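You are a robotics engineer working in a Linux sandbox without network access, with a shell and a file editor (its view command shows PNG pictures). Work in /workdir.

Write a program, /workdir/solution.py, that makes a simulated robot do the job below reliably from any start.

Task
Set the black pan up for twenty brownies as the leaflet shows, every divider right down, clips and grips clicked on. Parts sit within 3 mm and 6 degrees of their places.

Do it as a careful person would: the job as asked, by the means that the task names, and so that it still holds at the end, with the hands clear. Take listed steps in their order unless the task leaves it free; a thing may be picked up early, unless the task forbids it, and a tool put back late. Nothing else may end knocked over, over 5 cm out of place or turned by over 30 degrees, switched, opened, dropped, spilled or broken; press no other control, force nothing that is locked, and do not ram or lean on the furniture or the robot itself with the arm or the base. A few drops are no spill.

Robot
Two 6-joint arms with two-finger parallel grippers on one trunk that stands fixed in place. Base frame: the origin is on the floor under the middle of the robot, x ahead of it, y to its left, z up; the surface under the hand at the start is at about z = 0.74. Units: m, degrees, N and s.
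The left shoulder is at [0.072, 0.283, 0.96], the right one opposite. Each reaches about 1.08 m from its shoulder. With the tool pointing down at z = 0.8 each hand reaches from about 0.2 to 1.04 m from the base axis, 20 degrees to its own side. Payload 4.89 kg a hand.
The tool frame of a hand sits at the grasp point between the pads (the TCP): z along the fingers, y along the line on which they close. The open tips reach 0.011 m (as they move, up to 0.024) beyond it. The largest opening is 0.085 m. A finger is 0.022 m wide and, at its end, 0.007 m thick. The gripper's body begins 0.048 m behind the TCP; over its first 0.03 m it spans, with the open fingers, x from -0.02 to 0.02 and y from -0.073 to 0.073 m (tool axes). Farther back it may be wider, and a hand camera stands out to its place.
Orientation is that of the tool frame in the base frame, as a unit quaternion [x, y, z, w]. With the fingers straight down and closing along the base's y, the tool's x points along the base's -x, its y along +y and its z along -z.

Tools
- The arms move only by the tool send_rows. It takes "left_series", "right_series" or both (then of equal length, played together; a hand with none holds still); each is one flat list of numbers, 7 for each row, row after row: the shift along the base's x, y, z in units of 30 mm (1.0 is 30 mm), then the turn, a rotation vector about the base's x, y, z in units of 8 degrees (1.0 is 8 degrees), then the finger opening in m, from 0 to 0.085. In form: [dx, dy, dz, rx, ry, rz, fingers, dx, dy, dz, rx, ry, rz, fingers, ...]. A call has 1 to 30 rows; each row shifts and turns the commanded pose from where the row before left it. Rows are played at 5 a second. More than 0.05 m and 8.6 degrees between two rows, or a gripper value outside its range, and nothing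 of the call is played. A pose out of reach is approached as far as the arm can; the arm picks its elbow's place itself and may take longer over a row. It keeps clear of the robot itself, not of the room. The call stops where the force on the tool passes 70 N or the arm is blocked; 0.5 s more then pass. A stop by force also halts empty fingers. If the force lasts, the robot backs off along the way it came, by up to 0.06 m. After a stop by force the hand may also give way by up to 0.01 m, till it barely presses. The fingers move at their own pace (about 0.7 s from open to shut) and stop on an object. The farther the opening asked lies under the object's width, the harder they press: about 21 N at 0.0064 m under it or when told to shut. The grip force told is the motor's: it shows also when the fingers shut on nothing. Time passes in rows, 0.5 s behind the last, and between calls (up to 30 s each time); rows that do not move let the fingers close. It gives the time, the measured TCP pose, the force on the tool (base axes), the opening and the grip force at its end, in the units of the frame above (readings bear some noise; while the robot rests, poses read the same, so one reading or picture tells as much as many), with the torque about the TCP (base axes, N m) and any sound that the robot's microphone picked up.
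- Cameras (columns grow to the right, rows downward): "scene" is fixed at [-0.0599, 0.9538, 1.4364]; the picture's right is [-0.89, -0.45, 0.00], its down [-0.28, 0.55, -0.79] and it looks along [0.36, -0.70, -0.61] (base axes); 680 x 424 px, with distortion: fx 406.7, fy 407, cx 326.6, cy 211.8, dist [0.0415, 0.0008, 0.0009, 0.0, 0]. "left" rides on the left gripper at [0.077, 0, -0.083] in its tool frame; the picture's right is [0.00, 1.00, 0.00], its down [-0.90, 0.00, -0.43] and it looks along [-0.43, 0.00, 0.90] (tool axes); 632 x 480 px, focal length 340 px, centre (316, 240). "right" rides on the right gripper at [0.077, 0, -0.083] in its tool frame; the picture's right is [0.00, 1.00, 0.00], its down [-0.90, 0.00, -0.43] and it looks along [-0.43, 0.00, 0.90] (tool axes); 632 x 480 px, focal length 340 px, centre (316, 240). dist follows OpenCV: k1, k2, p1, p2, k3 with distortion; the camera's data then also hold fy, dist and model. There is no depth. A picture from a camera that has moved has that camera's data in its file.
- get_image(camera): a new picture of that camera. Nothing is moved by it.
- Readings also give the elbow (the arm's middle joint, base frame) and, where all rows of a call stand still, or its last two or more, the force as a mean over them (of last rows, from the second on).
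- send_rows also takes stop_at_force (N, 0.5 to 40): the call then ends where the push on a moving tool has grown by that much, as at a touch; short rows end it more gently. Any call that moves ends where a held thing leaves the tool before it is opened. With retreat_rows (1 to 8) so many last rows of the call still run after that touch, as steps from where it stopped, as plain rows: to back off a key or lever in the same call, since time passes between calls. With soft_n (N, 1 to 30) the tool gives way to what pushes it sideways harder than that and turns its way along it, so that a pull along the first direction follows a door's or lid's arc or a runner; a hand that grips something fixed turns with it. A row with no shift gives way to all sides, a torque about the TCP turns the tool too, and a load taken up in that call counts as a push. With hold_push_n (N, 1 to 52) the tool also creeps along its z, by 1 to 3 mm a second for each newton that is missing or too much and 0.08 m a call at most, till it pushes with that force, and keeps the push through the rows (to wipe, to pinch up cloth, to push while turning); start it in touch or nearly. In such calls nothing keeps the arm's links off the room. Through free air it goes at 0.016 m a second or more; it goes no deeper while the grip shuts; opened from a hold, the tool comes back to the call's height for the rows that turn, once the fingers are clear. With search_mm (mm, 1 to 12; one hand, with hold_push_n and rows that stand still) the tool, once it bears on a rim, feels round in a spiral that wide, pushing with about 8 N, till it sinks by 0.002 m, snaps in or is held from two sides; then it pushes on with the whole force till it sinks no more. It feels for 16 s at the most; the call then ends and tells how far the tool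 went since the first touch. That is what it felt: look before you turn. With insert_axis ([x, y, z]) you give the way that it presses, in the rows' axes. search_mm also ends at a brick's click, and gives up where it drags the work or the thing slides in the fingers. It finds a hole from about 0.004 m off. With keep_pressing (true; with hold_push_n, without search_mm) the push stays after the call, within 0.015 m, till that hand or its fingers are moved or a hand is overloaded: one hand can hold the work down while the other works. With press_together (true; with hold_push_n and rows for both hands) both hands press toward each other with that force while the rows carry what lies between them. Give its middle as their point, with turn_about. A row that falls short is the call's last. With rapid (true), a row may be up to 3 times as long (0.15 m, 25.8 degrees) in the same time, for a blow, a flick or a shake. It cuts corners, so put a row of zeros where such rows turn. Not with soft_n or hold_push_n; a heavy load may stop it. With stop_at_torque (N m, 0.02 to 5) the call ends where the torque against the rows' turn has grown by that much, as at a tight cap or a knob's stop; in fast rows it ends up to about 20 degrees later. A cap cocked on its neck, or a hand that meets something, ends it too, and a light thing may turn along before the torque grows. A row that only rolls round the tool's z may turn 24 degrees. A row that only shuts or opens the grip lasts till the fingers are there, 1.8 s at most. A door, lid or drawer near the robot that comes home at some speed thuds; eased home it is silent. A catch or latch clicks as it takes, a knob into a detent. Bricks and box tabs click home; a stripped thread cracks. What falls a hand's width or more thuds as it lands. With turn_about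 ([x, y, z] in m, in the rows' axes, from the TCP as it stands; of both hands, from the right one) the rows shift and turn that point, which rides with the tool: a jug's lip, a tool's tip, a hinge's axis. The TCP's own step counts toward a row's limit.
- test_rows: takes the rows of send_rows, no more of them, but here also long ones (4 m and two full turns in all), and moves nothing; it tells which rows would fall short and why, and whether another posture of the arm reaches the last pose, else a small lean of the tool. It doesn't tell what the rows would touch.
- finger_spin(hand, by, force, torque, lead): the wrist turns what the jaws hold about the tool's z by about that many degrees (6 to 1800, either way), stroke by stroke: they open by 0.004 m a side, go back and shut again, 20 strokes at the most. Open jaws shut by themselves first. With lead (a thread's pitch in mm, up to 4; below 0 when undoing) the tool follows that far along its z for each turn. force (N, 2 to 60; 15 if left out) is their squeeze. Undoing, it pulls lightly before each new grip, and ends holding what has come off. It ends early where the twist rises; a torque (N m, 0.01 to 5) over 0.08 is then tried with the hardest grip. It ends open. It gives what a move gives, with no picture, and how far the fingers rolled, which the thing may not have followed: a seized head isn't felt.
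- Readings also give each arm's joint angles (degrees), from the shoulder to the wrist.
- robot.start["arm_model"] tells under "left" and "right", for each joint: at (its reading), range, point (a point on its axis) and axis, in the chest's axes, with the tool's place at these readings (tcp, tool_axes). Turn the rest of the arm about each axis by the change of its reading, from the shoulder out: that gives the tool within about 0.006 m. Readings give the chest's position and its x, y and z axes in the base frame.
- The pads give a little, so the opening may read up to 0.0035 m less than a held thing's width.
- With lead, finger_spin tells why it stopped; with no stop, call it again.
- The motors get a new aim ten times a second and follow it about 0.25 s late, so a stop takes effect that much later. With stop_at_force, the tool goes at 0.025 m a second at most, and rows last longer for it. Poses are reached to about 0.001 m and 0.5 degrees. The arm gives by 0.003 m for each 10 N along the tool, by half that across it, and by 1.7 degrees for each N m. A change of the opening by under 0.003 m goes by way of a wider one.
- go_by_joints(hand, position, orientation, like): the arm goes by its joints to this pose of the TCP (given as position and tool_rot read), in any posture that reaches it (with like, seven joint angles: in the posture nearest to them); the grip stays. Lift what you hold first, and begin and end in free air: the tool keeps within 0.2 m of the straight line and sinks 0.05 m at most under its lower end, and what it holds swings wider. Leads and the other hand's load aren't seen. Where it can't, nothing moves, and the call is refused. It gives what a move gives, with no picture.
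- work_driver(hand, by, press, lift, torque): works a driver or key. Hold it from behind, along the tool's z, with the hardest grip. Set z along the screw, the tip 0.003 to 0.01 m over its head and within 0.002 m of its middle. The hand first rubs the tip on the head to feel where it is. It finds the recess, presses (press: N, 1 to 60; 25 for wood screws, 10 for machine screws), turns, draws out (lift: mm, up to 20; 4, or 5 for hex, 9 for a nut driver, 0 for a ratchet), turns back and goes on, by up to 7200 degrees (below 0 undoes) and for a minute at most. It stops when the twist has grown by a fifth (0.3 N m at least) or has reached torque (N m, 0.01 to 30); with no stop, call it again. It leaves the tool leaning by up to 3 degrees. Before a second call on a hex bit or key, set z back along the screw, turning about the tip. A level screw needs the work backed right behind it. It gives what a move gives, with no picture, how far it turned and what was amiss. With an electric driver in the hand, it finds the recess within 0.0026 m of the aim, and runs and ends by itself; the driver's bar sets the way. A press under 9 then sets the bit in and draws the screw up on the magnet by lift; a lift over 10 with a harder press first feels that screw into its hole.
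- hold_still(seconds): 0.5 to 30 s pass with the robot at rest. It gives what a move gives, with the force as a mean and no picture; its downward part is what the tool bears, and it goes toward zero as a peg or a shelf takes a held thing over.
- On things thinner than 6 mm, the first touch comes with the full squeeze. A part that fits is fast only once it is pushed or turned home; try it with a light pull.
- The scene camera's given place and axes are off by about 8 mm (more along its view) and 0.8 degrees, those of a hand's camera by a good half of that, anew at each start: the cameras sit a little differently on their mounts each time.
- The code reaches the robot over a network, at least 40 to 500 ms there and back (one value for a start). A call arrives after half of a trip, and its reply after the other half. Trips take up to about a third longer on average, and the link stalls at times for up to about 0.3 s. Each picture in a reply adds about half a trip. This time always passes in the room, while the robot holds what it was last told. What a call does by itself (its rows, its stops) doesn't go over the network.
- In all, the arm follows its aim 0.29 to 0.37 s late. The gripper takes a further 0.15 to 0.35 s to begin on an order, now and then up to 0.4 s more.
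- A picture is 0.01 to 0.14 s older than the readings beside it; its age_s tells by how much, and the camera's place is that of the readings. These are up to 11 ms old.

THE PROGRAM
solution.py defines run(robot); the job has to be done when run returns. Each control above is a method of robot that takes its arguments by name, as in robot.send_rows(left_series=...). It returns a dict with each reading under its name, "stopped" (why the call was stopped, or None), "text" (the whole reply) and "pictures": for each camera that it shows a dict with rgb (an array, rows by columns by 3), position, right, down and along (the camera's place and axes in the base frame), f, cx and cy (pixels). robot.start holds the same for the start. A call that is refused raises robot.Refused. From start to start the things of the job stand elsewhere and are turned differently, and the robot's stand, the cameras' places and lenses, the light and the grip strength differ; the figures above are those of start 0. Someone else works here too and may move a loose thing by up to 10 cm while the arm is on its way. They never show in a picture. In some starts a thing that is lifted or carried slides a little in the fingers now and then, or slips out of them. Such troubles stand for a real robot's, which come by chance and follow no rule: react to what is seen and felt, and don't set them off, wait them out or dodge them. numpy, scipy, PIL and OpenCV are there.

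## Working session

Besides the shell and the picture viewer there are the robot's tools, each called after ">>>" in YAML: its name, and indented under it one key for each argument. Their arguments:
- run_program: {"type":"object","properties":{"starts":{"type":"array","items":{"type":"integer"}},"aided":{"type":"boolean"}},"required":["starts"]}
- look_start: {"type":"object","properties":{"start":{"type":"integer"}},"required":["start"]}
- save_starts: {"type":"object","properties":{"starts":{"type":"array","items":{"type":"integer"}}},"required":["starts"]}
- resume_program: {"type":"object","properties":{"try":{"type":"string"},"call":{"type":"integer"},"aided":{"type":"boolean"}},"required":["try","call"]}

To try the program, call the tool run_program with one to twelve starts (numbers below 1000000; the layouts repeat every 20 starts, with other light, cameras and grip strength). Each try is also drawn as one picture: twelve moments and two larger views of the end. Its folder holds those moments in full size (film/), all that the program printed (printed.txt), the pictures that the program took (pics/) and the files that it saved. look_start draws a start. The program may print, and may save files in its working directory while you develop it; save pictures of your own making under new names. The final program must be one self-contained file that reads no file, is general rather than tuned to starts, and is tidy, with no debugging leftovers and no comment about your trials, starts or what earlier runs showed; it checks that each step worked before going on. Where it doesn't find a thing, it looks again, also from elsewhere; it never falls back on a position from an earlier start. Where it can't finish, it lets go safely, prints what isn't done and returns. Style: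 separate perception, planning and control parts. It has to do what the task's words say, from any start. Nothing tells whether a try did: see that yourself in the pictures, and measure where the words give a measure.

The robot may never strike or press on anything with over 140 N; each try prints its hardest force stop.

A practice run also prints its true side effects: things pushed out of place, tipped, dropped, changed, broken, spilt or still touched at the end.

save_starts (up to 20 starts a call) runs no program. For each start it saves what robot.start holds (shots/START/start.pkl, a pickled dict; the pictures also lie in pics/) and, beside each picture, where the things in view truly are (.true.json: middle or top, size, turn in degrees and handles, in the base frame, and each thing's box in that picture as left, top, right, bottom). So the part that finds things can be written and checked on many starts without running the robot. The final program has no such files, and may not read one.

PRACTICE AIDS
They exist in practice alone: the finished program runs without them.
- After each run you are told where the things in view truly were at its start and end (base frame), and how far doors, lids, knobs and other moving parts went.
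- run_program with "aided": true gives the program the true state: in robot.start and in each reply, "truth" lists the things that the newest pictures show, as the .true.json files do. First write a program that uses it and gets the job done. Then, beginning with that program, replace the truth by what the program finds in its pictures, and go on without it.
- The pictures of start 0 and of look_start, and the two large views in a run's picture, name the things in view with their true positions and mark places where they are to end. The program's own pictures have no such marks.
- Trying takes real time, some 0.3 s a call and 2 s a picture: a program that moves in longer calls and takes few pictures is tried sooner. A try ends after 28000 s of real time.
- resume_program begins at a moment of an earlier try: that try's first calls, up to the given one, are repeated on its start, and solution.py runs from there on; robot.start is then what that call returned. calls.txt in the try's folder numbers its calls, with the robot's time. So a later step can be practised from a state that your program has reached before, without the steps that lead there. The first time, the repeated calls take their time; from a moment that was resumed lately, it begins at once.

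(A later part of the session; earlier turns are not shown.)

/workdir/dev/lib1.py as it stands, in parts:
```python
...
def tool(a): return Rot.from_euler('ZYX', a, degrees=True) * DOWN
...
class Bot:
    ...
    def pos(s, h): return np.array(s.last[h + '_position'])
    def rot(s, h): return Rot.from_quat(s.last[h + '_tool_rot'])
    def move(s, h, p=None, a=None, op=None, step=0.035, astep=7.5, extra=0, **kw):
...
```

>>> run_program:
  starts: [0]

```text
start 0: the program ran to its end; ended at 149 s after 130 calls; force stops 0; side effects: none; picture: runs/005_start0/film.png
truly, at the start (base frame, m): square-cornered baking pan middle [0.481, 0.126, 0.768], turned -94.0 degrees; lifting insert middle [0.419, 0.584, 0.78], turned 31.0 degrees; long divider middle [0.437, -0.198, 0.768], turned -77.0 degrees; long divider middle [0.469, -0.19, 0.768], turned -77.0 degrees; long divider middle [0.501, -0.183, 0.768], turned -77.0 degrees; short divider middle [0.309, -0.229, 0.768], turned -77.0 degrees; short divider middle [0.341, -0.221, 0.768], turned -77.0 degrees; short divider middle [0.373, -0.213, 0.768], turned -77.0 degrees; short divider middle [0.405, -0.206, 0.768], turned -77.0 degrees; rim clip middle [0.288, 0.225, 0.748], turned -68.0 degrees; handle grip middle [0.318, 0.314, 0.749], turned 180.0 degrees; rim clip middle [0.316, 0.146, 0.748], turned -156.0 degrees; handle grip middle [0.307, -0.037, 0.749], turned -134.0 degrees; leaflet middle [0.736, 0.079, 0.873], turned -92.0 degrees; strip holder middle [0.405, -0.206, 0.751], turned -77.0 degrees
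truly, at the end (base frame, m): square-cornered baking pan middle [0.481, 0.126, 0.768], turned -94.0 degrees; lifting insert middle [0.419, 0.584, 0.78], turned 31.0 degrees; long divider middle [0.437, -0.198, 0.768], turned -77.0 degrees; long divider middle [0.469, -0.19, 0.768], turned -77.0 degrees; long divider middle [0.501, -0.183, 0.768], turned -77.0 degrees; short divider middle [0.405, -0.206, 0.768], turned -77.0 degrees; rim clip middle [0.288, 0.225, 0.748], turned -68.0 degrees; handle grip middle [0.318, 0.314, 0.749], turned 180.0 degrees; rim clip middle [0.316, 0.146, 0.748], turned -156.0 degrees; handle grip middle [0.307, -0.037, 0.749], turned -134.0 degrees; strip holder middle [0.405, -0.206, 0.751], turned -77.0 degrees; leaflet middle [0.736, 0.079, 0.873], turned -92.0 degrees
=136.1 [0.4492, -0.4799, 0.8591] cmd [ 0.45 -0.48  0.86] [ 0.   15.06  0.  ] F [0.0, 0.7, 0.1] T [-0.02, 0.02, 0.03] op 0.0 16.7 None ['taken']
STOPPED stopped in row 16 (right hand): the force on the tool changed by as much as was asked; the commanded pose now lies on the row's line, as far along as the tool got
table t=141.3 [0.4479, -0.4488, 0.7639] cmd [ 0.4479 -0.4488  0.7639] [-0.11  0.34 -0.11] F [-0.2, 0.1, 0.1] T [-0.02, 0.02, 0.04] op 0.0 16.5 stopped in row 16 (right hand): the force on the tool changed by as much as was asked; the commanded pose now lies on the row's line, as far along as the tool got ["stopped in row 16 (right hand): the force on the tool changed by as much as was asked; the commanded pose now lies on the row's line, as far along as the tool got"]
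STOPPED stopped in row 14 (left hand): the force on the tool changed by as much as was asked; the commanded pose now lies on the row's line, as far along as the tool got
table t=147.3 [0.6195, 0.4509, 0.7639] cmd [0.6195 0.4509 0.7639] [-0.   -0.11  0.34] F [1.6, 0.8, 0.5] T [-0.02, -0.02, 0.01] op 0.0 16.3 stopped in row 14 (left hand): the force on the tool changed by as much as was asked; the commanded pose now lies on the row's line, as far along as the tool got ["stopped in row 14 (left hand): the force on the tool changed by as much as was asked; the commanded pose now lies on the row's line, as far along as the tool got"]
t: 147.3
left_position: [0.6195, 0.4509, 0.7639]
left_tool_rot: [0.0, 1.0, 0.003, 0.001]
left_wrist_force: [1.6, 0.8, 0.5]
left_ft_torque: [-0.02, -0.02, 0.01]
left_opening: 0.0
left_finger_force: 16.3
left_joint angles: [-16.9, 30.7, 0.0, 113.9, 144.8, 90.3, -16.9]
left_elbow: [0.2719, 0.4782, 1.3248]
right_position: [0.4483, -0.4494, 0.815]
right_tool_rot: [0.001, 1.0, -0.002, 0.0]
right_wrist_force: [-1.0, 0.1, 0.2]
right_ft_torque: [-0.01, 0.01, 0.02]
right_opening: 0.0
right_finger_force: 16.2
right_joint angles: [-24.3, 6.4, 0.0, 139.8, 146.2, 90.2, -24.3]
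right_elbow: [0.1065, -0.4332, 1.3831]
left joints allow a turn about the tool's z of: [150.0, -190.0]
chest position: [0.0, -0.0, 0.96]
chest axes: [[1.0, 0.0, 0.0], [0.0, 1.0, 0.0], [0.0, 0.0, 1.0]]
stopped in row 14 (left hand): the force on the tool changed by as much as was asked; the commanded pose now lies on the row's line, as far along as the tool got
 t=148.5 [0.6187, 0.4509, 0.8136] cmd [0.6195 0.4509 0.8139] [-0.   -0.23  0.34] F [-0.3, 0.2, -0.2] T [-0.05, 0.02, 0.01] op 0.0 16.1 None []
```

```bash
cd /workdir; cat runs/005*/printed.txt | cut -c1-250
```

```text
 t=115.2 [0.6195, 0.4513, 0.8956] cmd [0.62 0.45 0.9 ] [ 0.02 14.82  0.12] F [-0.5, -0.5, 0.1] T [-0.01, 0.0, -0.01] op 0.0853 0.0 None ['taken']
 t=116.7 [0.6195, 0.4513, 0.8956] cmd [0.62 0.45 0.9 ] [ 0.02 14.82  0.12] F [-0.1, 0.3, 0.0] T [0.03, 0.01, -0.01] op 0.0606 0.1 None ['taken']
 t=118.2 [0.6195, 0.4513, 0.8956] cmd [0.62 0.45 0.9 ] [ 0.02 14.82  0.12] F [-0.4, 0.0, -0.2] T [0.01, 0.05, -0.01] op 0.0403 0.0 None ['taken']
 t=119.7 [0.6195, 0.4513, 0.8956] cmd [0.62 0.45 0.9 ] [ 0.02 14.82  0.12] F [-0.6, -0.8, 0.6] T [-0.02, -0.03, 0.0] op 0.0301 0.0 None ['taken']
 t=121.0 [0.6195, 0.4513, 0.8956] cmd [0.62 0.45 0.9 ] [ 0.02 14.82  0.12] F [-0.3, 0.2, 0.7] T [0.0, 0.02, 0.01] op 0.0199 0.1 None ['taken']
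 t=122.5 [0.6195, 0.4513, 0.8956] cmd [0.62 0.45 0.9 ] [ 0.02 14.82  0.12] F [-0.1, -0.3, -0.3] T [0.02, -0.05, -0.02] op 0.0102 0.1 None ['taken']
 t=124.0 [0.6195, 0.4513, 0.8956] cmd [0.62 0.45 0.9 ] [ 0.02 14.82  0.12] F [-0.9, -0.9, -0.1] T [-0.01, -0.02, -0.01] op 0.0 16.2 None ['taken']
 t=127.1 [0.4492, -0.4799, 0.8591] cmd [ 0.45 -0.48  0.86] [ 0.   15.06  0.  ] F [-0.3, -0.2, 0.3] T [-0.01, 0.0, 0.0] op 0.0853 0.1 None ['taken']
 t=128.6 [0.4492, -0.4799, 0.8591] cmd [ 0.45 -0.48  0.86] [ 0.   15.06  0.  ] F [0.0, 0.8, 0.4] T [-0.01, 0.01, 0.01] op 0.0601 0.1 None ['taken']
 t=130.1 [0.4492, -0.4799, 0.8591] cmd [ 0.45 -0.48  0.86] [ 0.   15.06  0.  ] F [0.3, 0.4, 0.2] T [0.03, 0.02, -0.04] op 0.0397 0.1 None ['taken']
 t=131.6 [0.4492, -0.4799, 0.8591] cmd [ 0.45 -0.48  0.86] [ 0.   15.06  0.  ] F [0.7, 0.5, 0.9] T [-0.01, 0.05, 0.02] op 0.0298 0.0 None ['taken']
 t=133.1 [0.4492, -0.4799, 0.8591] cmd [ 0.45 -0.48  0.86] [ 0.   15.06  0.  ] F [-0.1, 0.1, 0.7] T [-0.05, -0.02, -0.01] op 0.0199 0.0 None ['taken']
 t=134.6 [0.4492, -0.4799, 0.8591] cmd [ 0.45 -0.48  0.86] [ 0.   15.06  0.  ] F [0.2, 0.0, -0.3] T [0.0, 0.01, 0.03] op 0.0099 0.0 None ['taken']
 t=136.1 [0.4492, -0.4799, 0.8591] cmd [ 0.45 -0.48  0.86] [ 0.   15.06  0.  ] F [0.0, 0.7, 0.1] T [-0.02, 0.02, 0.03] op 0.0 16.7 None ['taken']
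STOPPED stopped in row 16 (right hand): the force on the tool changed by as much as was asked; the commanded pose now lies on the row's line, as far along as the tool got
table t=141.3 [0.4479, -0.4488, 0.7639] cmd [ 0.4479 -0.4488  0.7639] [-0.11  0.34 -0.11] F [-0.2, 0.1, 0.1] T [-0.02, 0.02, 0.04] op 0.0 16.5 stopped in row 16 (right hand): the force on the tool changed by as much as was asked; the commanded pose n
STOPPED stopped in row 14 (left hand): the force on the tool changed by as much as was asked; the commanded pose now lies on the row's line, as far along as the tool got
table t=147.3 [0.6195, 0.4509, 0.7639] cmd [0.6195 0.4509 0.7639] [-0.   -0.11  0.34] F [1.6, 0.8, 0.5] T [-0.02, -0.02, 0.01] op 0.0 16.3 stopped in row 14 (left hand): the force on the tool changed by as much as was asked; the commanded pose now li
t: 147.3
left_position: [0.6195, 0.4509, 0.7639]
left_tool_rot: [0.0, 1.0, 0.003, 0.001]
left_wrist_force: [1.6, 0.8, 0.5]
left_ft_torque: [-0.02, -0.02, 0.01]
left_opening: 0.0
left_finger_force: 16.3
left_joint angles: [-16.9, 30.7, 0.0, 113.9, 144.8, 90.3, -16.9]
left_elbow: [0.2719, 0.4782, 1.3248]
right_position: [0.4483, -0.4494, 0.815]
right_tool_rot: [0.001, 1.0, -0.002, 0.0]
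right_wrist_force: [-1.0, 0.1, 0.2]
right_ft_torque: [-0.01, 0.01, 0.02]
right_opening: 0.0
right_finger_force: 16.2
right_joint angles: [-24.3, 6.4, 0.0, 139.8, 146.2, 90.2, -24.3]
right_elbow: [0.1065, -0.4332, 1.3831]
left joints allow a turn about the tool's z of: [150.0, -190.0]
chest position: [0.0, -0.0, 0.96]
chest axes: [[1.0, 0.0, 0.0], [0.0, 1.0, 0.0], [0.0, 0.0, 1.0]]
stopped in row 14 (left hand): the force on the tool changed by as much as was asked; the commanded pose now lies on the row's line, as far along as the tool got
 t=148.5 [0.6187, 0.4509, 0.8136] cmd [0.6195 0.4509 0.8139] [-0.   -0.23  0.34] F [-0.3, 0.2, -0.2] T [-0.05, 0.02, 0.01] op 0.0 16.1 None []
```

```bash
cd /workdir; python3 - <<'E'
import pickle,numpy as np,glob,cv2
from scipy.spatial.transform import Rotation as Rot
np.set_printoptions(precision=2,suppress=True,linewidth=200)
fs=sorted(glob.glob('runs/005*/s_*.pkl'))
P=[pickle.load(open(f,'rb')) for f in fs]
g=[cv2.cvtColor(p['rgb'],cv2.COLOR_RGB2GRAY) for p in P]
m=np.zeros_like(g[0]); m[130:330,200:430]=255
pts=cv2.goodFeaturesToTrack(g[0],200,0.02,6,mask=m)
p0=P[0]
# plane of the leaflet
n=np.array([-0.81,0,0.59]); n=Rot.from_euler('z',-2,degrees=True).apply(n); c=np.array([0.736,0.079,0.873])
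def rays(p,uv): return ((uv[:,0:1]-316)/339.5*p['right']+(uv[:,1:2]-240)/339.5*p['down']+p['along'])
r=rays(p0,pts[:,0]); X=p0['position']+r*(((c-p0['position'])@n)/(r@n))[:,None]
def proj(p,X):
    d=X-p['position']; return np.c_[316+339.5*(d@p['right'])/(d@p['along']),240+339.5*(d@p['down'])/(d@p['along'])]
for p,im in zip(P,g):
    pred=proj(p,X).astype(np.float32)
    q,st,_=cv2.calcOpticalFlowPyrLK(g[0],im,pts,pred[:,None].copy(),winSize=(15,15),maxLevel=1,flags=cv2.OPTFLOW_USE_INITIAL_FLOW)
    sh=np.median(q[:,0]-pts[:,0],0)*0.2/339.5*1000; res=np.median(q[:,0]-pred,0)*0.2/339.5*1000
    print('cmd',(p['cp']['left']-p0['cp']['left'])*1000,'tcp',(np.array(p['last']['left_position'])-p0['last']['left_position'])*1000,'cam',(p['position']-p0['position'])*1000,'img mm',-sh,'res vs cam',res,p['last']['left_joint angles'])
E
```

```text
cmd [0. 0. 0.] tcp [0. 0. 0.] cam [0. 0. 0.] img mm [-0. -0.] res vs cam [0. 0.] [19.2, 29.3, 0.0, 89.0, 127.7, 93.1, 19.0]
cmd [0.  0.3 0. ] tcp [-0.1  0.3  0.9] cam [-0.8  0.5  0.9] img mm [ 0.72 -0.01] res vs cam [-0.22 -0.37] [19.1, 29.2, 0.0, 89.1, 127.6, 93.1, 19.0]
cmd [0.  0.6 0. ] tcp [0.4 0.7 0.1] cam [-0.1  1.   0.2] img mm [0.99 0.36] res vs cam [ 0.02 -0.39] [19.1, 29.3, 0.0, 89.0, 127.7, 93.1, 18.9]
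cmd [0.  0.9 0. ] tcp [1.2 1.1 0.4] cam [0.8 1.3 0.5] img mm [1.4  1.08] res vs cam [-0.1 -0.2] [19.0, 29.3, 0.0, 88.9, 127.6, 93.1, 18.9]
cmd [0.  1.2 0. ] tcp [1.8 0.  0.3] cam [1.5 0.4 0.5] img mm [0.51 1.51] res vs cam [-0.13  0.  ] [19.1, 29.4, 0.0, 88.8, 127.5, 93.1, 18.9]
cmd [0.  0.2 0. ] tcp [ 1.  -0.1  0.2] cam [0.5 0.1 0.3] img mm [0.03 0.63] res vs cam [ 0.08 -0.08] [19.1, 29.4, 0.0, 88.9, 127.6, 93.1, 19.0]
cmd [ 0.  -0.8  0. ] tcp [ 1.2 -1.3  0.5] cam [ 1.  -0.9  0.6] img mm [-0.86  1.1 ] res vs cam [0.06 0.01] [19.2, 29.5, 0.0, 88.7, 127.5, 93.2, 19.1]
cmd [ 0.  -1.8  0. ] tcp [ 0.7 -2.8  0.5] cam [ 0.5 -2.2  0.4] img mm [-2.23  0.7 ] res vs cam [ 0.14 -0.08] [19.3, 29.5, 0.0, 88.6, 127.5, 93.2, 19.2]
cmd [0.  8.2 0. ] tcp [0.  6.6 1.1] cam [-0.1  7.1  1.3] img mm [6.8  0.47] res vs cam [-0.34 -0.01] [18.6, 28.8, 0.0, 89.6, 127.8, 93.0, 18.4]
cmd [ 0.  -1.8  0. ] tcp [-0.1 -3.4  0.8] cam [-0.3 -3.   0.9] img mm [-3.13  0.14] res vs cam [0.28 0.06] [19.4, 29.4, 0.0, 88.7, 127.5, 93.2, 19.3]
cmd [0.  8.2 0. ] tcp [0.1 7.1 1.3] cam [0.  7.6 1.4] img mm [7.31 0.69] res vs cam [-0.26 -0.13] [18.5, 28.8, 0.0, 89.6, 127.8, 93.0, 18.4]
cmd [ 0.  -1.8  0. ] tcp [ 1.4 -3.4  1.4] cam [ 1.1 -3.   1.2] img mm [-2.93  1.6 ] res vs cam [ 0.21 -0.24] [19.4, 29.6, 0.0, 88.4, 127.3, 93.2, 19.2]
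cmd [ 0.  -1.8  0.5] tcp [ 1.  -2.5  2. ] cam [ 0.5 -2.3  2.1] img mm [-2.15  1.53] res vs cam [ 0.01 -0.27] [19.3, 29.4, 0.0, 88.5, 127.3, 93.2, 19.2]
cmd [ 0.  -1.8  1. ] tcp [ 0.9 -2.5  3.1] cam [ 0.7 -2.5  3.2] img mm [-2.14  2.02] res vs cam [-0.16 -0.18] [19.3, 29.4, 0.0, 88.4, 127.1, 93.2, 19.2]
cmd [ 0.  28.2  1. ] tcp [ 2.6 27.8  2.2] cam [ 1.9 28.4  1.8] img mm [27.64  2.92] res vs cam [-1.39 -0.48] [16.7, 27.8, 0.0, 91.2, 128.4, 92.7, 16.6]
cmd [ 0.  -1.8  1. ] tcp [ 3.4 -0.1  2.4] cam [2.9 0.1 2.5] img mm [0.32 3.8 ] res vs cam [-0.03 -0.3 ] [19.1, 29.5, 0.0, 88.3, 127.1, 93.2, 18.9]
cmd [ 0.  28.2  1. ] tcp [ 2.  28.5  3.1] cam [ 1.6 29.   3. ] img mm [28.31  2.84] res vs cam [-1.65 -0.14] [16.7, 27.6, 0.0, 91.3, 128.4, 92.7, 16.5]
cmd [ 0.  -1.8  1. ] tcp [0.5 0.6 2.6] cam [0.1 0.7 2.5] img mm [0.96 1.43] res vs cam [-0.11 -0.31] [19.1, 29.2, 0.0, 88.8, 127.3, 93.2, 19.0]
cmd [ 0.  -1.8  1. ] tcp [ 0.6 -0.2  0.8] cam [ 0.1 -0.3  0.9] img mm [0.08 0.56] res vs cam [-0.01 -0.2 ] [19.2, 29.3, 0.0, 88.8, 127.4, 93.2, 19.0]
cmd [ 0.  -1.8  1. ] tcp [-0.9 -3.6  5.4] cam [-1.6 -2.8  5.5] img mm [-3.14  1.39] res vs cam [ 0.38 -0.42] [19.4, 29.0, 0.0, 88.6, 127.0, 93.1, 19.3]
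cmd [ 0.  -1.8  1. ] tcp [-0.8 -1.6  3.5] cam [-1.3 -1.4  3.5] img mm [-0.9  0.4] res vs cam [ 0.07 -0.11] [19.3, 29.1, 0.0, 88.8, 127.1, 93.3, 19.2]
```

```bash
cd /workdir; cat > dev/e5.py <<'E'
def run(robot):
    b = Bot(robot)
    h = 'right'
    b.move(h, [0.55, -0.1, 0.93], extra=2)
    out = {}
    def series(name, d, step, n=24, da=0, **kw):
        L = []
        for i in range(n):
            sg = (-1) ** i
            b.move(h, b.cp[h] + sg * np.array(d) / 1000, b.ca[h] + [sg * da, 0, 0], step=step / 1000, **kw)
            L.append(np.r_[(b.pos(h) - b.cp[h]) * 1000, np.degrees((b.rot(h) * tool(b.ca[h]).inv()).as_rotvec()), b.last['t']])
        L = np.array(L); out[name] = L
        print(name, 'mean', L[:, :6].mean(0).round(2), 'sd', L[:, :6].std(0).round(2), 'dsd', np.diff(L[:, :6], axis=0).std(0).round(2), 'dt', np.diff(L[:, 6]).mean().round(2))
    series('0.05', [0, 0, 0.05], 1)
    series('0.5', [0, 0, 0.5], 1)
    series('2', [0, 0, 2], 2.1)
    series('5x1', [0, 0, 5], 1.01)
    series('1x10', [0, 0, 10], 10.1)
    series('10x2', [0, 0, 20], 2.01)
    series('10x2 stop', [0, 0, 20], 2.01, stop_at_force=5)
    series('4x5 stop', [0, 0, 20], 5.01, stop_at_force=5)
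    series('4x5 soft', [0, 0, 20], 5.01, soft_n=3)
    series('3x33', [0, 100, 0], 34)
    series('0.5b', [0, 0, 0.5], 1)
    series('yaw', [0, 0, 0], 1, da=1)
    pickle.dump(out, open('noise.pkl', 'wb'))
E
cat dev/lib1.py dev/e5.py > solution.py
```

```text
(no output)
```

>>> run_program:
  starts: [0]

```text
start 0: the program ran to its end; ended at 422 s after 289 calls; force stops 0; side effects: none; picture: runs/006_start0/film.png
truly, at the start (base frame, m): square-cornered baking pan middle [0.481, 0.126, 0.768], turned -94.0 degrees; lifting insert middle [0.419, 0.584, 0.78], turned 31.0 degrees; long divider middle [0.437, -0.198, 0.768], turned -77.0 degrees; long divider middle [0.469, -0.19, 0.768], turned -77.0 degrees; long divider middle [0.501, -0.183, 0.768], turned -77.0 degrees; short divider middle [0.309, -0.229, 0.768], turned -77.0 degrees; short divider middle [0.341, -0.221, 0.768], turned -77.0 degrees; short divider middle [0.373, -0.213, 0.768], turned -77.0 degrees; short divider middle [0.405, -0.206, 0.768], turned -77.0 degrees; rim clip middle [0.288, 0.225, 0.748], turned -68.0 degrees; handle grip middle [0.318, 0.314, 0.749], turned 180.0 degrees; rim clip middle [0.316, 0.146, 0.748], turned -156.0 degrees; handle grip middle [0.307, -0.037, 0.749], turned -134.0 degrees; leaflet middle [0.736, 0.079, 0.873], turned -92.0 degrees; strip holder middle [0.405, -0.206, 0.751], turned -77.0 degrees
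truly, at the end (base frame, m): square-cornered baking pan middle [0.481, 0.126, 0.768], turned -94.0 degrees; lifting insert middle [0.419, 0.584, 0.78], turned 31.0 degrees; long divider middle [0.437, -0.198, 0.768], turned -77.0 degrees; long divider middle [0.469, -0.19, 0.768], turned -77.0 degrees; long divider middle [0.501, -0.183, 0.768], turned -77.0 degrees; short divider middle [0.309, -0.229, 0.768], turned -77.0 degrees; short divider middle [0.341, -0.221, 0.768], turned -77.0 degrees; short divider middle [0.373, -0.213, 0.768], turned -77.0 degrees; short divider middle [0.405, -0.206, 0.768], turned -77.0 degrees; rim clip middle [0.288, 0.225, 0.748], turned -68.0 degrees; handle grip middle [0.318, 0.314, 0.749], turned 180.0 degrees; rim clip middle [0.316, 0.146, 0.748], turned -156.0 degrees; handle grip middle [0.307, -0.037, 0.749], turned -134.0 degrees; strip holder middle [0.405, -0.206, 0.751], turned -77.0 degrees; leaflet middle [0.736, 0.079, 0.873], turned -92.0 degrees
0.05 mean [-1.1   0.    1.27 -0.    0.    0.  ] sd [0.   0.   0.02 0.   0.   0.  ] dsd [0.   0.   0.05 0.   0.   0.  ] dt 0.96
0.5 mean [-0.28  0.33  0.45 -0.    0.01  0.  ] sd [0.7  0.46 0.48 0.   0.03 0.  ] dsd [0.52 0.41 0.48 0.   0.05 0.  ] dt 0.96
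2 mean [ 0.16  0.35  0.65 -0.    0.    0.  ] sd [0.33 0.37 0.51 0.   0.   0.  ] dsd [0.34 0.29 0.57 0.   0.   0.  ] dt 0.96
5x1 mean [-0.04  0.09 -0.08 -0.    0.    0.  ] sd [0.43 0.47 0.48 0.   0.   0.  ] dsd [0.53 0.59 0.58 0.   0.   0.  ] dt 1.76
1x10 mean [ 0.31  0.13 -0.32 -0.02  0.06  0.  ] sd [0.75 0.55 0.65 0.04 0.06 0.  ] dsd [0.62 0.54 0.63 0.07 0.11 0.  ] dt 0.96
10x2 mean [-0.    0.08  0.01 -0.    0.    0.  ] sd [0.52 0.63 0.54 0.   0.02 0.  ] dsd [0.74 0.93 0.77 0.   0.03 0.  ] dt 2.76
10x2 stop mean [ 0.1  -0.04 -0.25 -0.    0.    0.  ] sd [0.6  0.54 0.56 0.   0.   0.  ] dsd [0.84 0.72 0.81 0.   0.   0.  ] dt 2.76
4x5 stop mean [-0.05  0.13 -0.28 -0.01  0.03  0.  ] sd [0.73 0.84 0.62 0.04 0.05 0.  ] dsd [0.89 1.13 0.9  0.06 0.08 0.  ] dt 1.56
4x5 soft mean [-1.7   1.31  0.22 -0.    0.01  0.  ] sd [0.28 0.33 0.23 0.   0.03 0.  ] dsd [0.24 0.27 0.34 0.   0.05 0.  ] dt 1.56
3x33 mean [-2.12  0.52 -0.09 -0.06  0.06  0.  ] sd [1.62 1.64 1.27 0.17 0.06 0.  ] dsd [2.04 2.12 1.42 0.33 0.11 0.  ] dt 1.37
0.5b mean [-1.45  0.86  0.64 -0.    0.    0.  ] sd [0.62 0.52 0.54 0.   0.02 0.  ] dsd [0.59 0.49 0.41 0.   0.03 0.  ] dt 0.96
yaw mean [-1.91  1.19  0.02  0.    0.    0.07] sd [0.41 0.35 0.34 0.   0.02 0.07] dsd [0.53 0.35 0.34 0.   0.03 0.05] dt 0.95
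```

```bash
cd /workdir; cat runs/006*/printed.txt | cut -c1-250; python3 -c "
import pickle,glob,numpy as np
np.set_printoptions(precision=1,suppress=True,linewidth=200)
o=pickle.load(open(glob.glob('runs/006*/noise.pkl')[0],'rb'))
for k in o: print(k); print(o[k][:,:2].T)
"
```

```text
0.05 mean [-1.1   0.    1.27 -0.    0.    0.  ] sd [0.   0.   0.02 0.   0.   0.  ] dsd [0.   0.   0.05 0.   0.   0.  ] dt 0.96
0.5 mean [-0.28  0.33  0.45 -0.    0.01  0.  ] sd [0.7  0.46 0.48 0.   0.03 0.  ] dsd [0.52 0.41 0.48 0.   0.05 0.  ] dt 0.96
2 mean [ 0.16  0.35  0.65 -0.    0.    0.  ] sd [0.33 0.37 0.51 0.   0.   0.  ] dsd [0.34 0.29 0.57 0.   0.   0.  ] dt 0.96
5x1 mean [-0.04  0.09 -0.08 -0.    0.    0.  ] sd [0.43 0.47 0.48 0.   0.   0.  ] dsd [0.53 0.59 0.58 0.   0.   0.  ] dt 1.76
1x10 mean [ 0.31  0.13 -0.32 -0.02  0.06  0.  ] sd [0.75 0.55 0.65 0.04 0.06 0.  ] dsd [0.62 0.54 0.63 0.07 0.11 0.  ] dt 0.96
10x2 mean [-0.    0.08  0.01 -0.    0.    0.  ] sd [0.52 0.63 0.54 0.   0.02 0.  ] dsd [0.74 0.93 0.77 0.   0.03 0.  ] dt 2.76
10x2 stop mean [ 0.1  -0.04 -0.25 -0.    0.    0.  ] sd [0.6  0.54 0.56 0.   0.   0.  ] dsd [0.84 0.72 0.81 0.   0.   0.  ] dt 2.76
4x5 stop mean [-0.05  0.13 -0.28 -0.01  0.03  0.  ] sd [0.73 0.84 0.62 0.04 0.05 0.  ] dsd [0.89 1.13 0.9  0.06 0.08 0.  ] dt 1.56
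4x5 soft mean [-1.7   1.31  0.22 -0.    0.01  0.  ] sd [0.28 0.33 0.23 0.   0.03 0.  ] dsd [0.24 0.27 0.34 0.   0.05 0.  ] dt 1.56
3x33 mean [-2.12  0.52 -0.09 -0.06  0.06  0.  ] sd [1.62 1.64 1.27 0.17 0.06 0.  ] dsd [2.04 2.12 1.42 0.33 0.11 0.  ] dt 1.37
0.5b mean [-1.45  0.86  0.64 -0.    0.    0.  ] sd [0.62 0.52 0.54 0.   0.02 0.  ] dsd [0.59 0.49 0.41 0.   0.03 0.  ] dt 0.96
yaw mean [-1.91  1.19  0.02  0.    0.    0.07] sd [0.41 0.35 0.34 0.   0.02 0.07] dsd [0.53 0.35 0.34 0.   0.03 0.05] dt 0.95
0.05
[[-1.1 -1.1 -1.1 -1.1 -1.1 -1.1 -1.1 -1.1 -1.1 -1.1 -1.1 -1.1 -1.1 -1.1 -1.1 -1.1 -1.1 -1.1 -1.1 -1.1 -1.1 -1.1 -1.1 -1.1]
 [ 0.   0.   0.   0.   0.   0.   0.   0.   0.   0.   0.   0.   0.   0.   0.   0.   0.   0.   0.   0.   0.   0.   0.   0. ]]
0.5
[[-1.1 -1.1 -1.1 -0.3 -0.3 -0.3 -0.3 -0.5 -1.6 -1.3 -0.7 -0.6 -0.6  0.8  0.8  0.8  0.8  0.8 -0.1 -0.1 -0.1 -0.1 -0.7  0.2]
 [ 0.   0.   0.   0.4  0.4  0.4  0.4  1.3  0.9  0.2  0.7  0.8  0.8  0.2  0.2  0.2  0.2  0.2 -0.3 -0.3 -0.3 -0.3  0.5  1.4]]
2
[[ 0.3  0.1  0.7  0.9 -0.1 -0.1 -0.1  0.1 -0.2  0.1 -0.3 -0.1 -0.1 -0.2 -0.2 -0.2  0.6  0.5  0.6  0.2  0.3  0.4  0.3  0.3]
 [ 1.2  1.3  0.4  0.3 -0.1  0.1 -0.1  0.   0.1  0.   0.1  0.2  0.   0.2  0.   0.2  0.8  0.4  0.3  0.6  0.5  0.6  0.7  0.6]]
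5x1
[[ 0.1  0.2  0.3  0.4 -0.1 -1.1 -0.8  0.   0.3 -0.8 -0.2  0.4 -0.3  0.3  0.2 -0.4 -0.3 -0.2  0.1  0.3  0.1  0.7  0.2 -0.4]
 [ 0.7  0.1  0.2  0.1  0.1  0.7  0.3 -0.5 -0.2  0.7  0.8  0.  -0.2  0.2  0.2 -0.7  0.4  0.7  0.   0.2  0.1 -0.7 -1.1  0. ]]
1x10
[[-0.9 -0.3 -0.3 -0.1  0.1  0.3  1.2  0.1  0.1  0.8  0.7  1.6  1.2  1.2  1.   0.3  1.6  0.4  0.6  0.6 -0.3 -0.9 -0.8 -0.7]
 [ 1.2  0.1  0.2 -0.4 -0.6 -0.7  0.2  0.7  0.5  1.2  1.1  0.2  0.6 -0.1 -0.2 -0.3  0.2 -0.2 -0.4 -0.2 -0.8  0.3  0.2  0.2]]
10x2
[[-0.1 -1.   0.  -0.2  0.4  0.5 -0.5  0.3 -0.4 -0.3 -0.5  0.4 -0.1 -0.2 -1.1 -0.1  0.9 -0.3  0.3  0.5  0.1  1.2  0.3 -0.1]
 [ 1.   0.3  0.6  0.1 -0.8 -0.6 -0.1  1.  -0.2 -1.   0.2  1.   0.2  0.3 -0.1 -0.5  1.2 -0.4  0.1 -0.4  0.1  1.  -1.  -0.1]]
10x2 stop
[[ 0.7  0.1  0.9  0.3 -1.3  1.   0.3  0.8  0.3  0.4 -0.2 -0.4  0.1 -0.5 -0.2  0.2  1.  -0.3 -0.6 -1.2  0.2  0.4  0.4  0. ]
 [-0.4 -0.8 -0.4 -0.4  0.1 -0.2  0.2 -0.8  0.4  1.4  0.  -0.3  0.9 -0.3 -0.1 -1.1 -0.5  0.6  0.3  0.1  0.2  0.3  0.  -0.1]]
4x5 stop
[[-0.6  0.3  1.4  0.   0.   0.5  0.9 -0.2 -0.5 -0.6  0.1 -0.4  0.1  1.  -0.9 -0.4 -1.3 -0.4 -0.4  0.6  1.3  0.1 -0.1 -1.6]
 [-1.5  1.3 -0.5 -0.9 -0.9  0.5 -0.5 -0.2  0.2  0.7  0.2 -1.2  0.   1.6  0.8  0.3  0.8 -0.5 -0.6  0.3  0.4  1.  -0.1  1.8]]
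4x5 soft
[[-1.7 -1.8 -1.9 -2.3 -1.9 -1.8 -1.8 -1.4 -1.4 -1.2 -1.6 -1.5 -1.5 -1.4 -1.5 -1.4 -1.6 -1.6 -1.7 -1.8 -1.5 -2.1 -2.2 -2.1]
 [ 1.6  1.7  1.7  1.5  0.6  0.8  0.7  0.9  1.1  1.2  1.   1.3  1.2  1.2  1.2  1.5  1.3  1.6  1.4  1.4  1.7  1.6  1.4  1.8]]
3x33
[[ 0.3 -2.5 -2.9 -1.2 -0.9 -3.  -2.2 -4.3 -6.  -4.6 -1.6 -2.6  0.6 -3.2 -1.7 -0.2 -1.6 -1.1 -3.3 -4.5 -0.1 -1.7 -1.8 -0.7]
 [ 1.3  1.2 -1.3  0.   2.9  2.5  1.3 -0.6  1.3  0.5  2.1  2.5 -0.6 -2.  -1.7 -1.3 -0.8  1.5  1.1  3.6 -2.8 -0.2  0.1  1.8]]
0.5b
[[-0.6 -0.4 -1.7 -1.7 -0.6 -0.1 -1.2 -1.  -1.  -1.9 -2.1 -2.1 -1.3 -1.3 -2.1 -2.2 -2.2 -2.2 -2.3 -1.5 -1.6 -0.9 -1.1 -1.6]
 [ 2.   0.7  1.2  1.2  1.7  1.   1.3  1.2  1.2  0.7  0.8  0.8  1.3  1.2  0.8  0.6  0.6  0.6  0.7 -0.2 -0.2  0.3  0.1  1.1]]
yaw
[[-1.6 -1.6 -2.6 -1.9 -1.9 -1.9 -1.9 -1.9 -1.9 -1.9 -2.  -2.  -1.5 -2.5 -2.5 -2.5 -2.6 -1.2 -1.3 -1.4 -2.2 -1.5 -1.4 -2.2]
 [ 1.1  1.1  0.7  1.   1.   1.   1.   1.   1.   1.   1.   1.   2.2  1.7  1.7  1.7  1.7  1.1  1.1  1.1  0.9  1.3  1.3  0.8]]
```

```bash
cd /workdir; cat > dev/geo.py <<'E'
"""Offline parametric edge fit used to measure the parts."""
import pickle,glob,numpy as np,cv2
from scipy.spatial.transform import Rotation as Rot
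from scipy.optimize import least_squares
from scipy.ndimage import map_coordinates
np.set_printoptions(precision=2,suppress=True,linewidth=200)
FM=None
def load(f,hand=None):
    p=pickle.load(open(f,'rb')); p['name']=f
    p.setdefault('hand',hand)
    p['img']=p['rgb'].astype(np.float32)
    R=np.array([p['right'],p['down'],p['along']]).T
    u,_,vt=np.linalg.svd(R); p['R']=u@vt
    g=p['img'].mean(2)
    m=np.zeros(g.shape,np.uint8)
    cv2.fillPoly(m,[np.array([[135,290],[200,290],[200,360],[120,480],[0,480],[0,400]]),np.array([[495,290],[435,290],[435,360],[510,480],[632,480],[632,400]])],1)
    p['mask']=m
    return p
def campose(p,P):
    d=np.array([P[p['hand']+k] for k in ('x','y','z','a','b','c')])
    return p['R']@Rot.from_rotvec(np.radians(d[3:])).as_matrix(), p['position']+p['R']@d[:3]/1000
def proj(p,P,X):
    R,t=campose(p,P); Y=(X-t)@R
    f=p['f']+P.get('df',0)
    return Y[:,:2]/Y[:,2:]*f+[p['cx']+P.get('dcx',-.5),p['cy']+P.get('dcy',-.5)],Y[:,2]
def place(P,o,X):
    return Rot.from_euler('z',P[o+'yaw'],degrees=True).apply(X/1000)+np.array([P[o+'X'],P[o+'Y'],P[o+'Z']])/1000
def hit(o,d,boxes):
    # nearest hit of rays o+t*d with boxes (n,2,3)
    with np.errstate(divide='ignore',invalid='ignore'):
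        t=(boxes[None]-o)/d[:,None,None,:]
    t0=t.min(2).max(2); t1=t.max(2).min(2)
    t0=np.where((t0<t1)&(t1>0),t0,np.inf)
    return t0.min(1)
def box_edges(boxes):
    S=[]
    for b in boxes:
        for ax in range(3):
            o=[i for i in range(3) if i!=ax]
            for i in (0,1):
                for j in (0,1):
                    a=np.zeros(3); a[o[0]]=b[i,o[0]]; a[o[1]]=b[j,o[1]]; c=a.copy(); a[ax]=b[0,ax]; c[ax]=b[1,ax]; S.append((a,c))
    return np.array(S)
def samples(p,P,o,model,sil=True):
    boxes=model(P); S=box_edges(boxes)
    idx=[];fr=[]
    for k,(a,c) in enumerate(S):
        n=int(np.linalg.norm(c-a)/3)
        if n<2: continue
        idx+=[k]*(n-1); fr+=list(np.arange(1,n)/n)
    idx=np.array(idx); fr=np.array(fr)[:,None]
    X=S[idx,0]*(1-fr)+S[idx,1]*fr; T=S[idx,1]-S[idx,0]; T/=np.linalg.norm(T,axis=1)[:,None]
    uv,z=proj(p,P,place(P,o,X)); uv2,_=proj(p,P,place(P,o,X+T))
    t=uv2-uv; L=np.linalg.norm(t,axis=1); t/=L[:,None]+1e-9; n=np.c_[-t[:,1],t[:,0]]
    ok=(z>0.02)&(uv[:,0]>6)&(uv[:,0]<626)&(uv[:,1]>6)&(uv[:,1]<474)&(L*z/0.34>0.3)
    ok[ok]&=p['mask'][uv[ok,1].astype(int),uv[ok,0].astype(int)]==0
    idx,fr,uv,n,z=idx[ok],fr[ok],uv[ok],n[ok],z[ok]
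    R,tc=campose(p,P); Ro=Rot.from_euler('z',P[o+'yaw'],degrees=True).as_matrix()
    oc=(tc*1000-[P[o+'X'],P[o+'Y'],P[o+'Z']])@Ro
    def depth(q): return hit(oc,np.c_[(q-[315.5,239.5])/(p['f']+P.get('df',0)),np.ones(len(q))]@R.T@Ro,boxes)/1000
    d1=depth(uv+0.1*n); d2=depth(uv-0.1*n); e1=depth(uv+3*n); e2=depth(uv-3*n)
    near=np.minimum(d1,d2)
    ok=abs(near-z)<0.002
    if sil: ok&=(np.isinf(d1)&np.isinf(e1))|(np.isinf(d2)&np.isinf(e2))
    else: ok&=(np.maximum(d1,d2)>z+0.01)
    n=np.where((d1>d2)[:,None],n,-n)
    return idx[ok],fr[ok],uv[ok],n[ok]
def measure(p,uv,n,r,pol,lin=False):
    s=np.arange(-r-1.5,r+1.51,0.25); t=np.c_[-n[:,1],n[:,0]]
    prof=0
    for k in (-1.5,0,1.5):
        q=uv[:,None]+s[None,:,None]*n[:,None]+k*t[:,None]
        prof=prof+cv2.remap(p['img'],q[...,0].astype(np.float32),q[...,1].astype(np.float32),cv2.INTER_CUBIC)/3
    g=prof[:,6:]-prof[:,:-6]; s=s[3:-3]
    g=np.maximum(g.mean(2)*pol,0) if pol else np.linalg.norm(g,axis=2)/1.7
    k=np.argmax(g[:,1:-1],1)+1; i=np.arange(len(k)); a,b,c=g[i,k-1],g[i,k],g[i,k+1]
    ok=(b>8)&(b>=a)&(b>=c)
    return uv+(s[k]+0.25*0.5*(a-c)/(a-2*b+c-1e-9))[:,None]*n,ok
def fit(jobs,P,free,radii=(8,5,3,2,2),verbose=True):
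    for r in radii:
        M=[]
        for p,o,model,pol,sil in jobs:
            idx,fr,uv,n=samples(p,P,o,model,sil)
            if len(idx)==0: continue
            q,ok=measure(p,uv,n,r,pol); M.append((p,o,model,idx[ok],fr[ok],q[ok],n[ok]))
        def res(x,split=False):
            Q=dict(P); Q.update(zip(free,x)); out=[]; C={}
            for p,o,model,idx,fr,q,n in M:
                if model not in C: C[model]=box_edges(model(Q))
                S=C[model]; uv,_=proj(p,Q,place(Q,o,S[idx,0]*(1-fr)+S[idx,1]*fr))
                out.append(((q-uv)*n).sum(1)-Q.get(o+'bias',0))
            return out if split else np.concatenate(out+[(x-x0)*0.01])
        x0=np.array([P[k] for k in free],float)
        s=least_squares(res,x0,loss='cauchy',f_scale=max(0.4,r/6),diff_step=None,x_scale=1.0,max_nfev=15)
        P.update(zip(free,s.x))
    if verbose:
        for m,e in zip(M,res(s.x,True)): print(m[0]['name'][-20:],m[1],len(e),'med|e| %.2f mean %.2f'%(np.median(abs(e)),np.median(e)))
    print({k:round(float(P[k]),2) for k in free})
    return M,res(s.x,True)
def draw(p,P,o,model,z=2,sil=False,im=None):
    if im is None: im=cv2.resize((255*(p['rgb'][...,::-1]/255.)**0.7).astype(np.uint8),None,fx=z,fy=z,interpolation=cv2.INTER_CUBIC)
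    idx,fr,uv,n=samples(p,P,o,model,sil)
    for q in uv: cv2.circle(im,tuple(((q+0.5)*z*16-8).astype(int)),10,(255,0,0),-1,cv2.LINE_AA,4)
    return im
def B(x0,x1,y0,y1,z0,z1): return np.array([[min(x0,x1),min(y0,y1),z0],[max(x0,x1),max(y0,y1),z1]],float)
def pan(P):
    L,Wd,H,t=P['pL'],P['pW'],P['pH'],P['pt']; b=[B(-L,L,-Wd,Wd,0,3)]
    for s in (1,-1):
        b+=[B(-L,L,s*Wd,s*(Wd-t),0,H),B(s*L,s*(L-t),-Wd,Wd,0,H),B(s*L,s*P['hL'],-P['hW'],P['hW'],P['h0'],P['h1']),B(s*P['r0'],s*P['r1'],-P['rW'],P['rW'],P['h1'],P['rH'])]
    return np.array(b)
def insert(P):
    L,Wd,t=P['iL'],P['iW'],P['it']; b=[B(-L,L,-Wd,Wd,0,P['if'])]
    for s in (1,-1):
        b+=[B(s*L,s*(L-t),-Wd,Wd,0,P['iH']),B(s*L,s*(L-t),-P['tW'],P['tW'],P['iH'],P['tH'])]
    return np.array(b)
P0=dict(pX=481,pY=126,pZ=740,pyaw=-94,pL=123.5,pW=97.5,pH=50,pt=3,hL=163.5,hW=48,h0=42,h1=45,r0=151,r1=155,rW=42,rH=57,pbias=0,df=0,
        iX=419,iY=584,iZ=740,iyaw=31,iL=119,iW=93,it=2,iH=42,tW=30,tH=80,ibias=0)
P0['if']=2
for h in ('left','right'):
    for k in 'xyzabc': P0[h+k]=0
CAM=lambda h:[h+k for k in 'xyzabc']
E
cat > dev/g1.py <<'E'
from geo import *
V=[load(f) for f in sorted(glob.glob('../runs/005*/pan_*.pkl'))]
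V2=[load(f,'left') for f in sorted(glob.glob('../runs/003*/pan_*.pkl'))]
P=dict(P0)
jobs=[(p,'p',pan,1,True) for p in V]
fit(jobs,P,['pX','pY','pyaw']+CAM('left')+CAM('right'),(12,8),False)
fit(jobs,P,['pX','pY','pZ','pyaw','pL','pW','pH','hL','hW','h0','h1']+CAM('left')+CAM('right'),(6,3),False)
jobs+=[(p,'p',pan,1,True) for p in V2]
fit(jobs,P,['pX','pY','pZ','pyaw','pL','pW','pH','hL','hW','h0','h1','pbias']+CAM('left')+CAM('right'),(5,3,2))
pickle.dump(P,open('P.pkl','wb'))
cv2.imwrite('v.png',np.vstack([draw(V2[0],P,'p',pan)[::-1,::-1][200:800],draw(V2[2],P,'p',pan)[::-1,::-1][:700]]))
E
cd dev; time python3 g1.py
```

```text
{'pX': 480.89, 'pY': 126.15, 'pyaw': -92.53, 'leftx': -3.06, 'lefty': -3.51, 'leftz': 3.54, 'lefta': -0.21, 'leftb': 0.03, 'leftc': -1.48, 'rightx': -1.2, 'righty': -3.34, 'rightz': 9.54, 'righta': -0.74, 'rightb': 0.18, 'rightc': -1.61}
{'pX': 480.97, 'pY': 126.18, 'pZ': 731.83, 'pyaw': -93.97, 'pL': 118.86, 'pW': 93.73, 'pH': 62.91, 'hL': 157.5, 'hW': 43.16, 'h0': 52.16, 'h1': 54.22, 'leftx': -1.69, 'lefty': -1.7, 'leftz': 9.51, 'lefta': -0.11, 'leftb': -0.23, 'leftc': 0.02, 'rightx': -0.75, 'righty': 0.78, 'rightz': 16.21, 'righta': -0.28, 'rightb': 0.06, 'rightc': -0.07}
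tart0/pan_left_0.pkl p 399 med|e| 0.16 mean 0.00
tart0/pan_left_1.pkl p 250 med|e| 0.34 mean -0.21
art0/pan_left_10.pkl p 284 med|e| 0.28 mean -0.07
art0/pan_left_11.pkl p 261 med|e| 0.22 mean -0.04
tart0/pan_left_2.pkl p 291 med|e| 0.34 mean -0.12
tart0/pan_left_3.pkl p 281 med|e| 0.25 mean -0.04
tart0/pan_left_4.pkl p 266 med|e| 0.23 mean 0.13
tart0/pan_left_5.pkl p 282 med|e| 0.49 mean -0.27
tart0/pan_left_6.pkl p 254 med|e| 0.50 mean 0.44
tart0/pan_left_7.pkl p 281 med|e| 0.13 mean 0.08
tart0/pan_left_8.pkl p 286 med|e| 0.16 mean 0.06
tart0/pan_left_9.pkl p 282 med|e| 0.16 mean 0.04
art0/pan_right_0.pkl p 377 med|e| 0.66 mean -0.66
art0/pan_right_1.pkl p 263 med|e| 0.40 mean 0.20
art0/pan_right_2.pkl p 261 med|e| 0.44 mean -0.28
art0/pan_right_3.pkl p 285 med|e| 0.09 mean 0.01
art0/pan_right_4.pkl p 273 med|e| 0.17 mean 0.10
art0/pan_right_5.pkl p 280 med|e| 0.17 mean 0.11
art0/pan_right_6.pkl p 264 med|e| 0.13 mean 0.03
art0/pan_right_7.pkl p 289 med|e| 0.13 mean 0.08
art0/pan_right_8.pkl p 263 med|e| 0.44 mean -0.13
art0/pan_right_9.pkl p 263 med|e| 0.49 mean 0.12
003_start0/pan_a.pkl p 66 med|e| 0.66 mean -0.62
003_start0/pan_b.pkl p 92 med|e| 0.92 mean -0.73
003_start0/pan_c.pkl p 278 med|e| 0.27 mean -0.22
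003_start0/pan_d.pkl p 23 med|e| 2.23 mean -2.23
003_start0/pan_e.pkl p 84 med|e| 0.18 mean -0.07
{'pX': 480.98, 'pY': 126.16, 'pZ': 734.09, 'pyaw': -94.17, 'pL': 120.75, 'pW': 95.26, 'pH': 60.94, 'hL': 160.11, 'hW': 43.82, 'h0': 50.4, 'h1': 52.03, 'pbias': 0.08, 'leftx': -1.46, 'lefty': -2.22, 'leftz': 5.35, 'lefta': -0.21, 'leftb': -0.28, 'leftc': 0.22, 'rightx': -0.59, 'righty': 0.87, 'rightz': 12.07, 'righta': -0.26, 'rightb': 0.02, 'rightc': 0.12}
real	0m19.603s
user	0m26.734s
sys	0m0.408s
```

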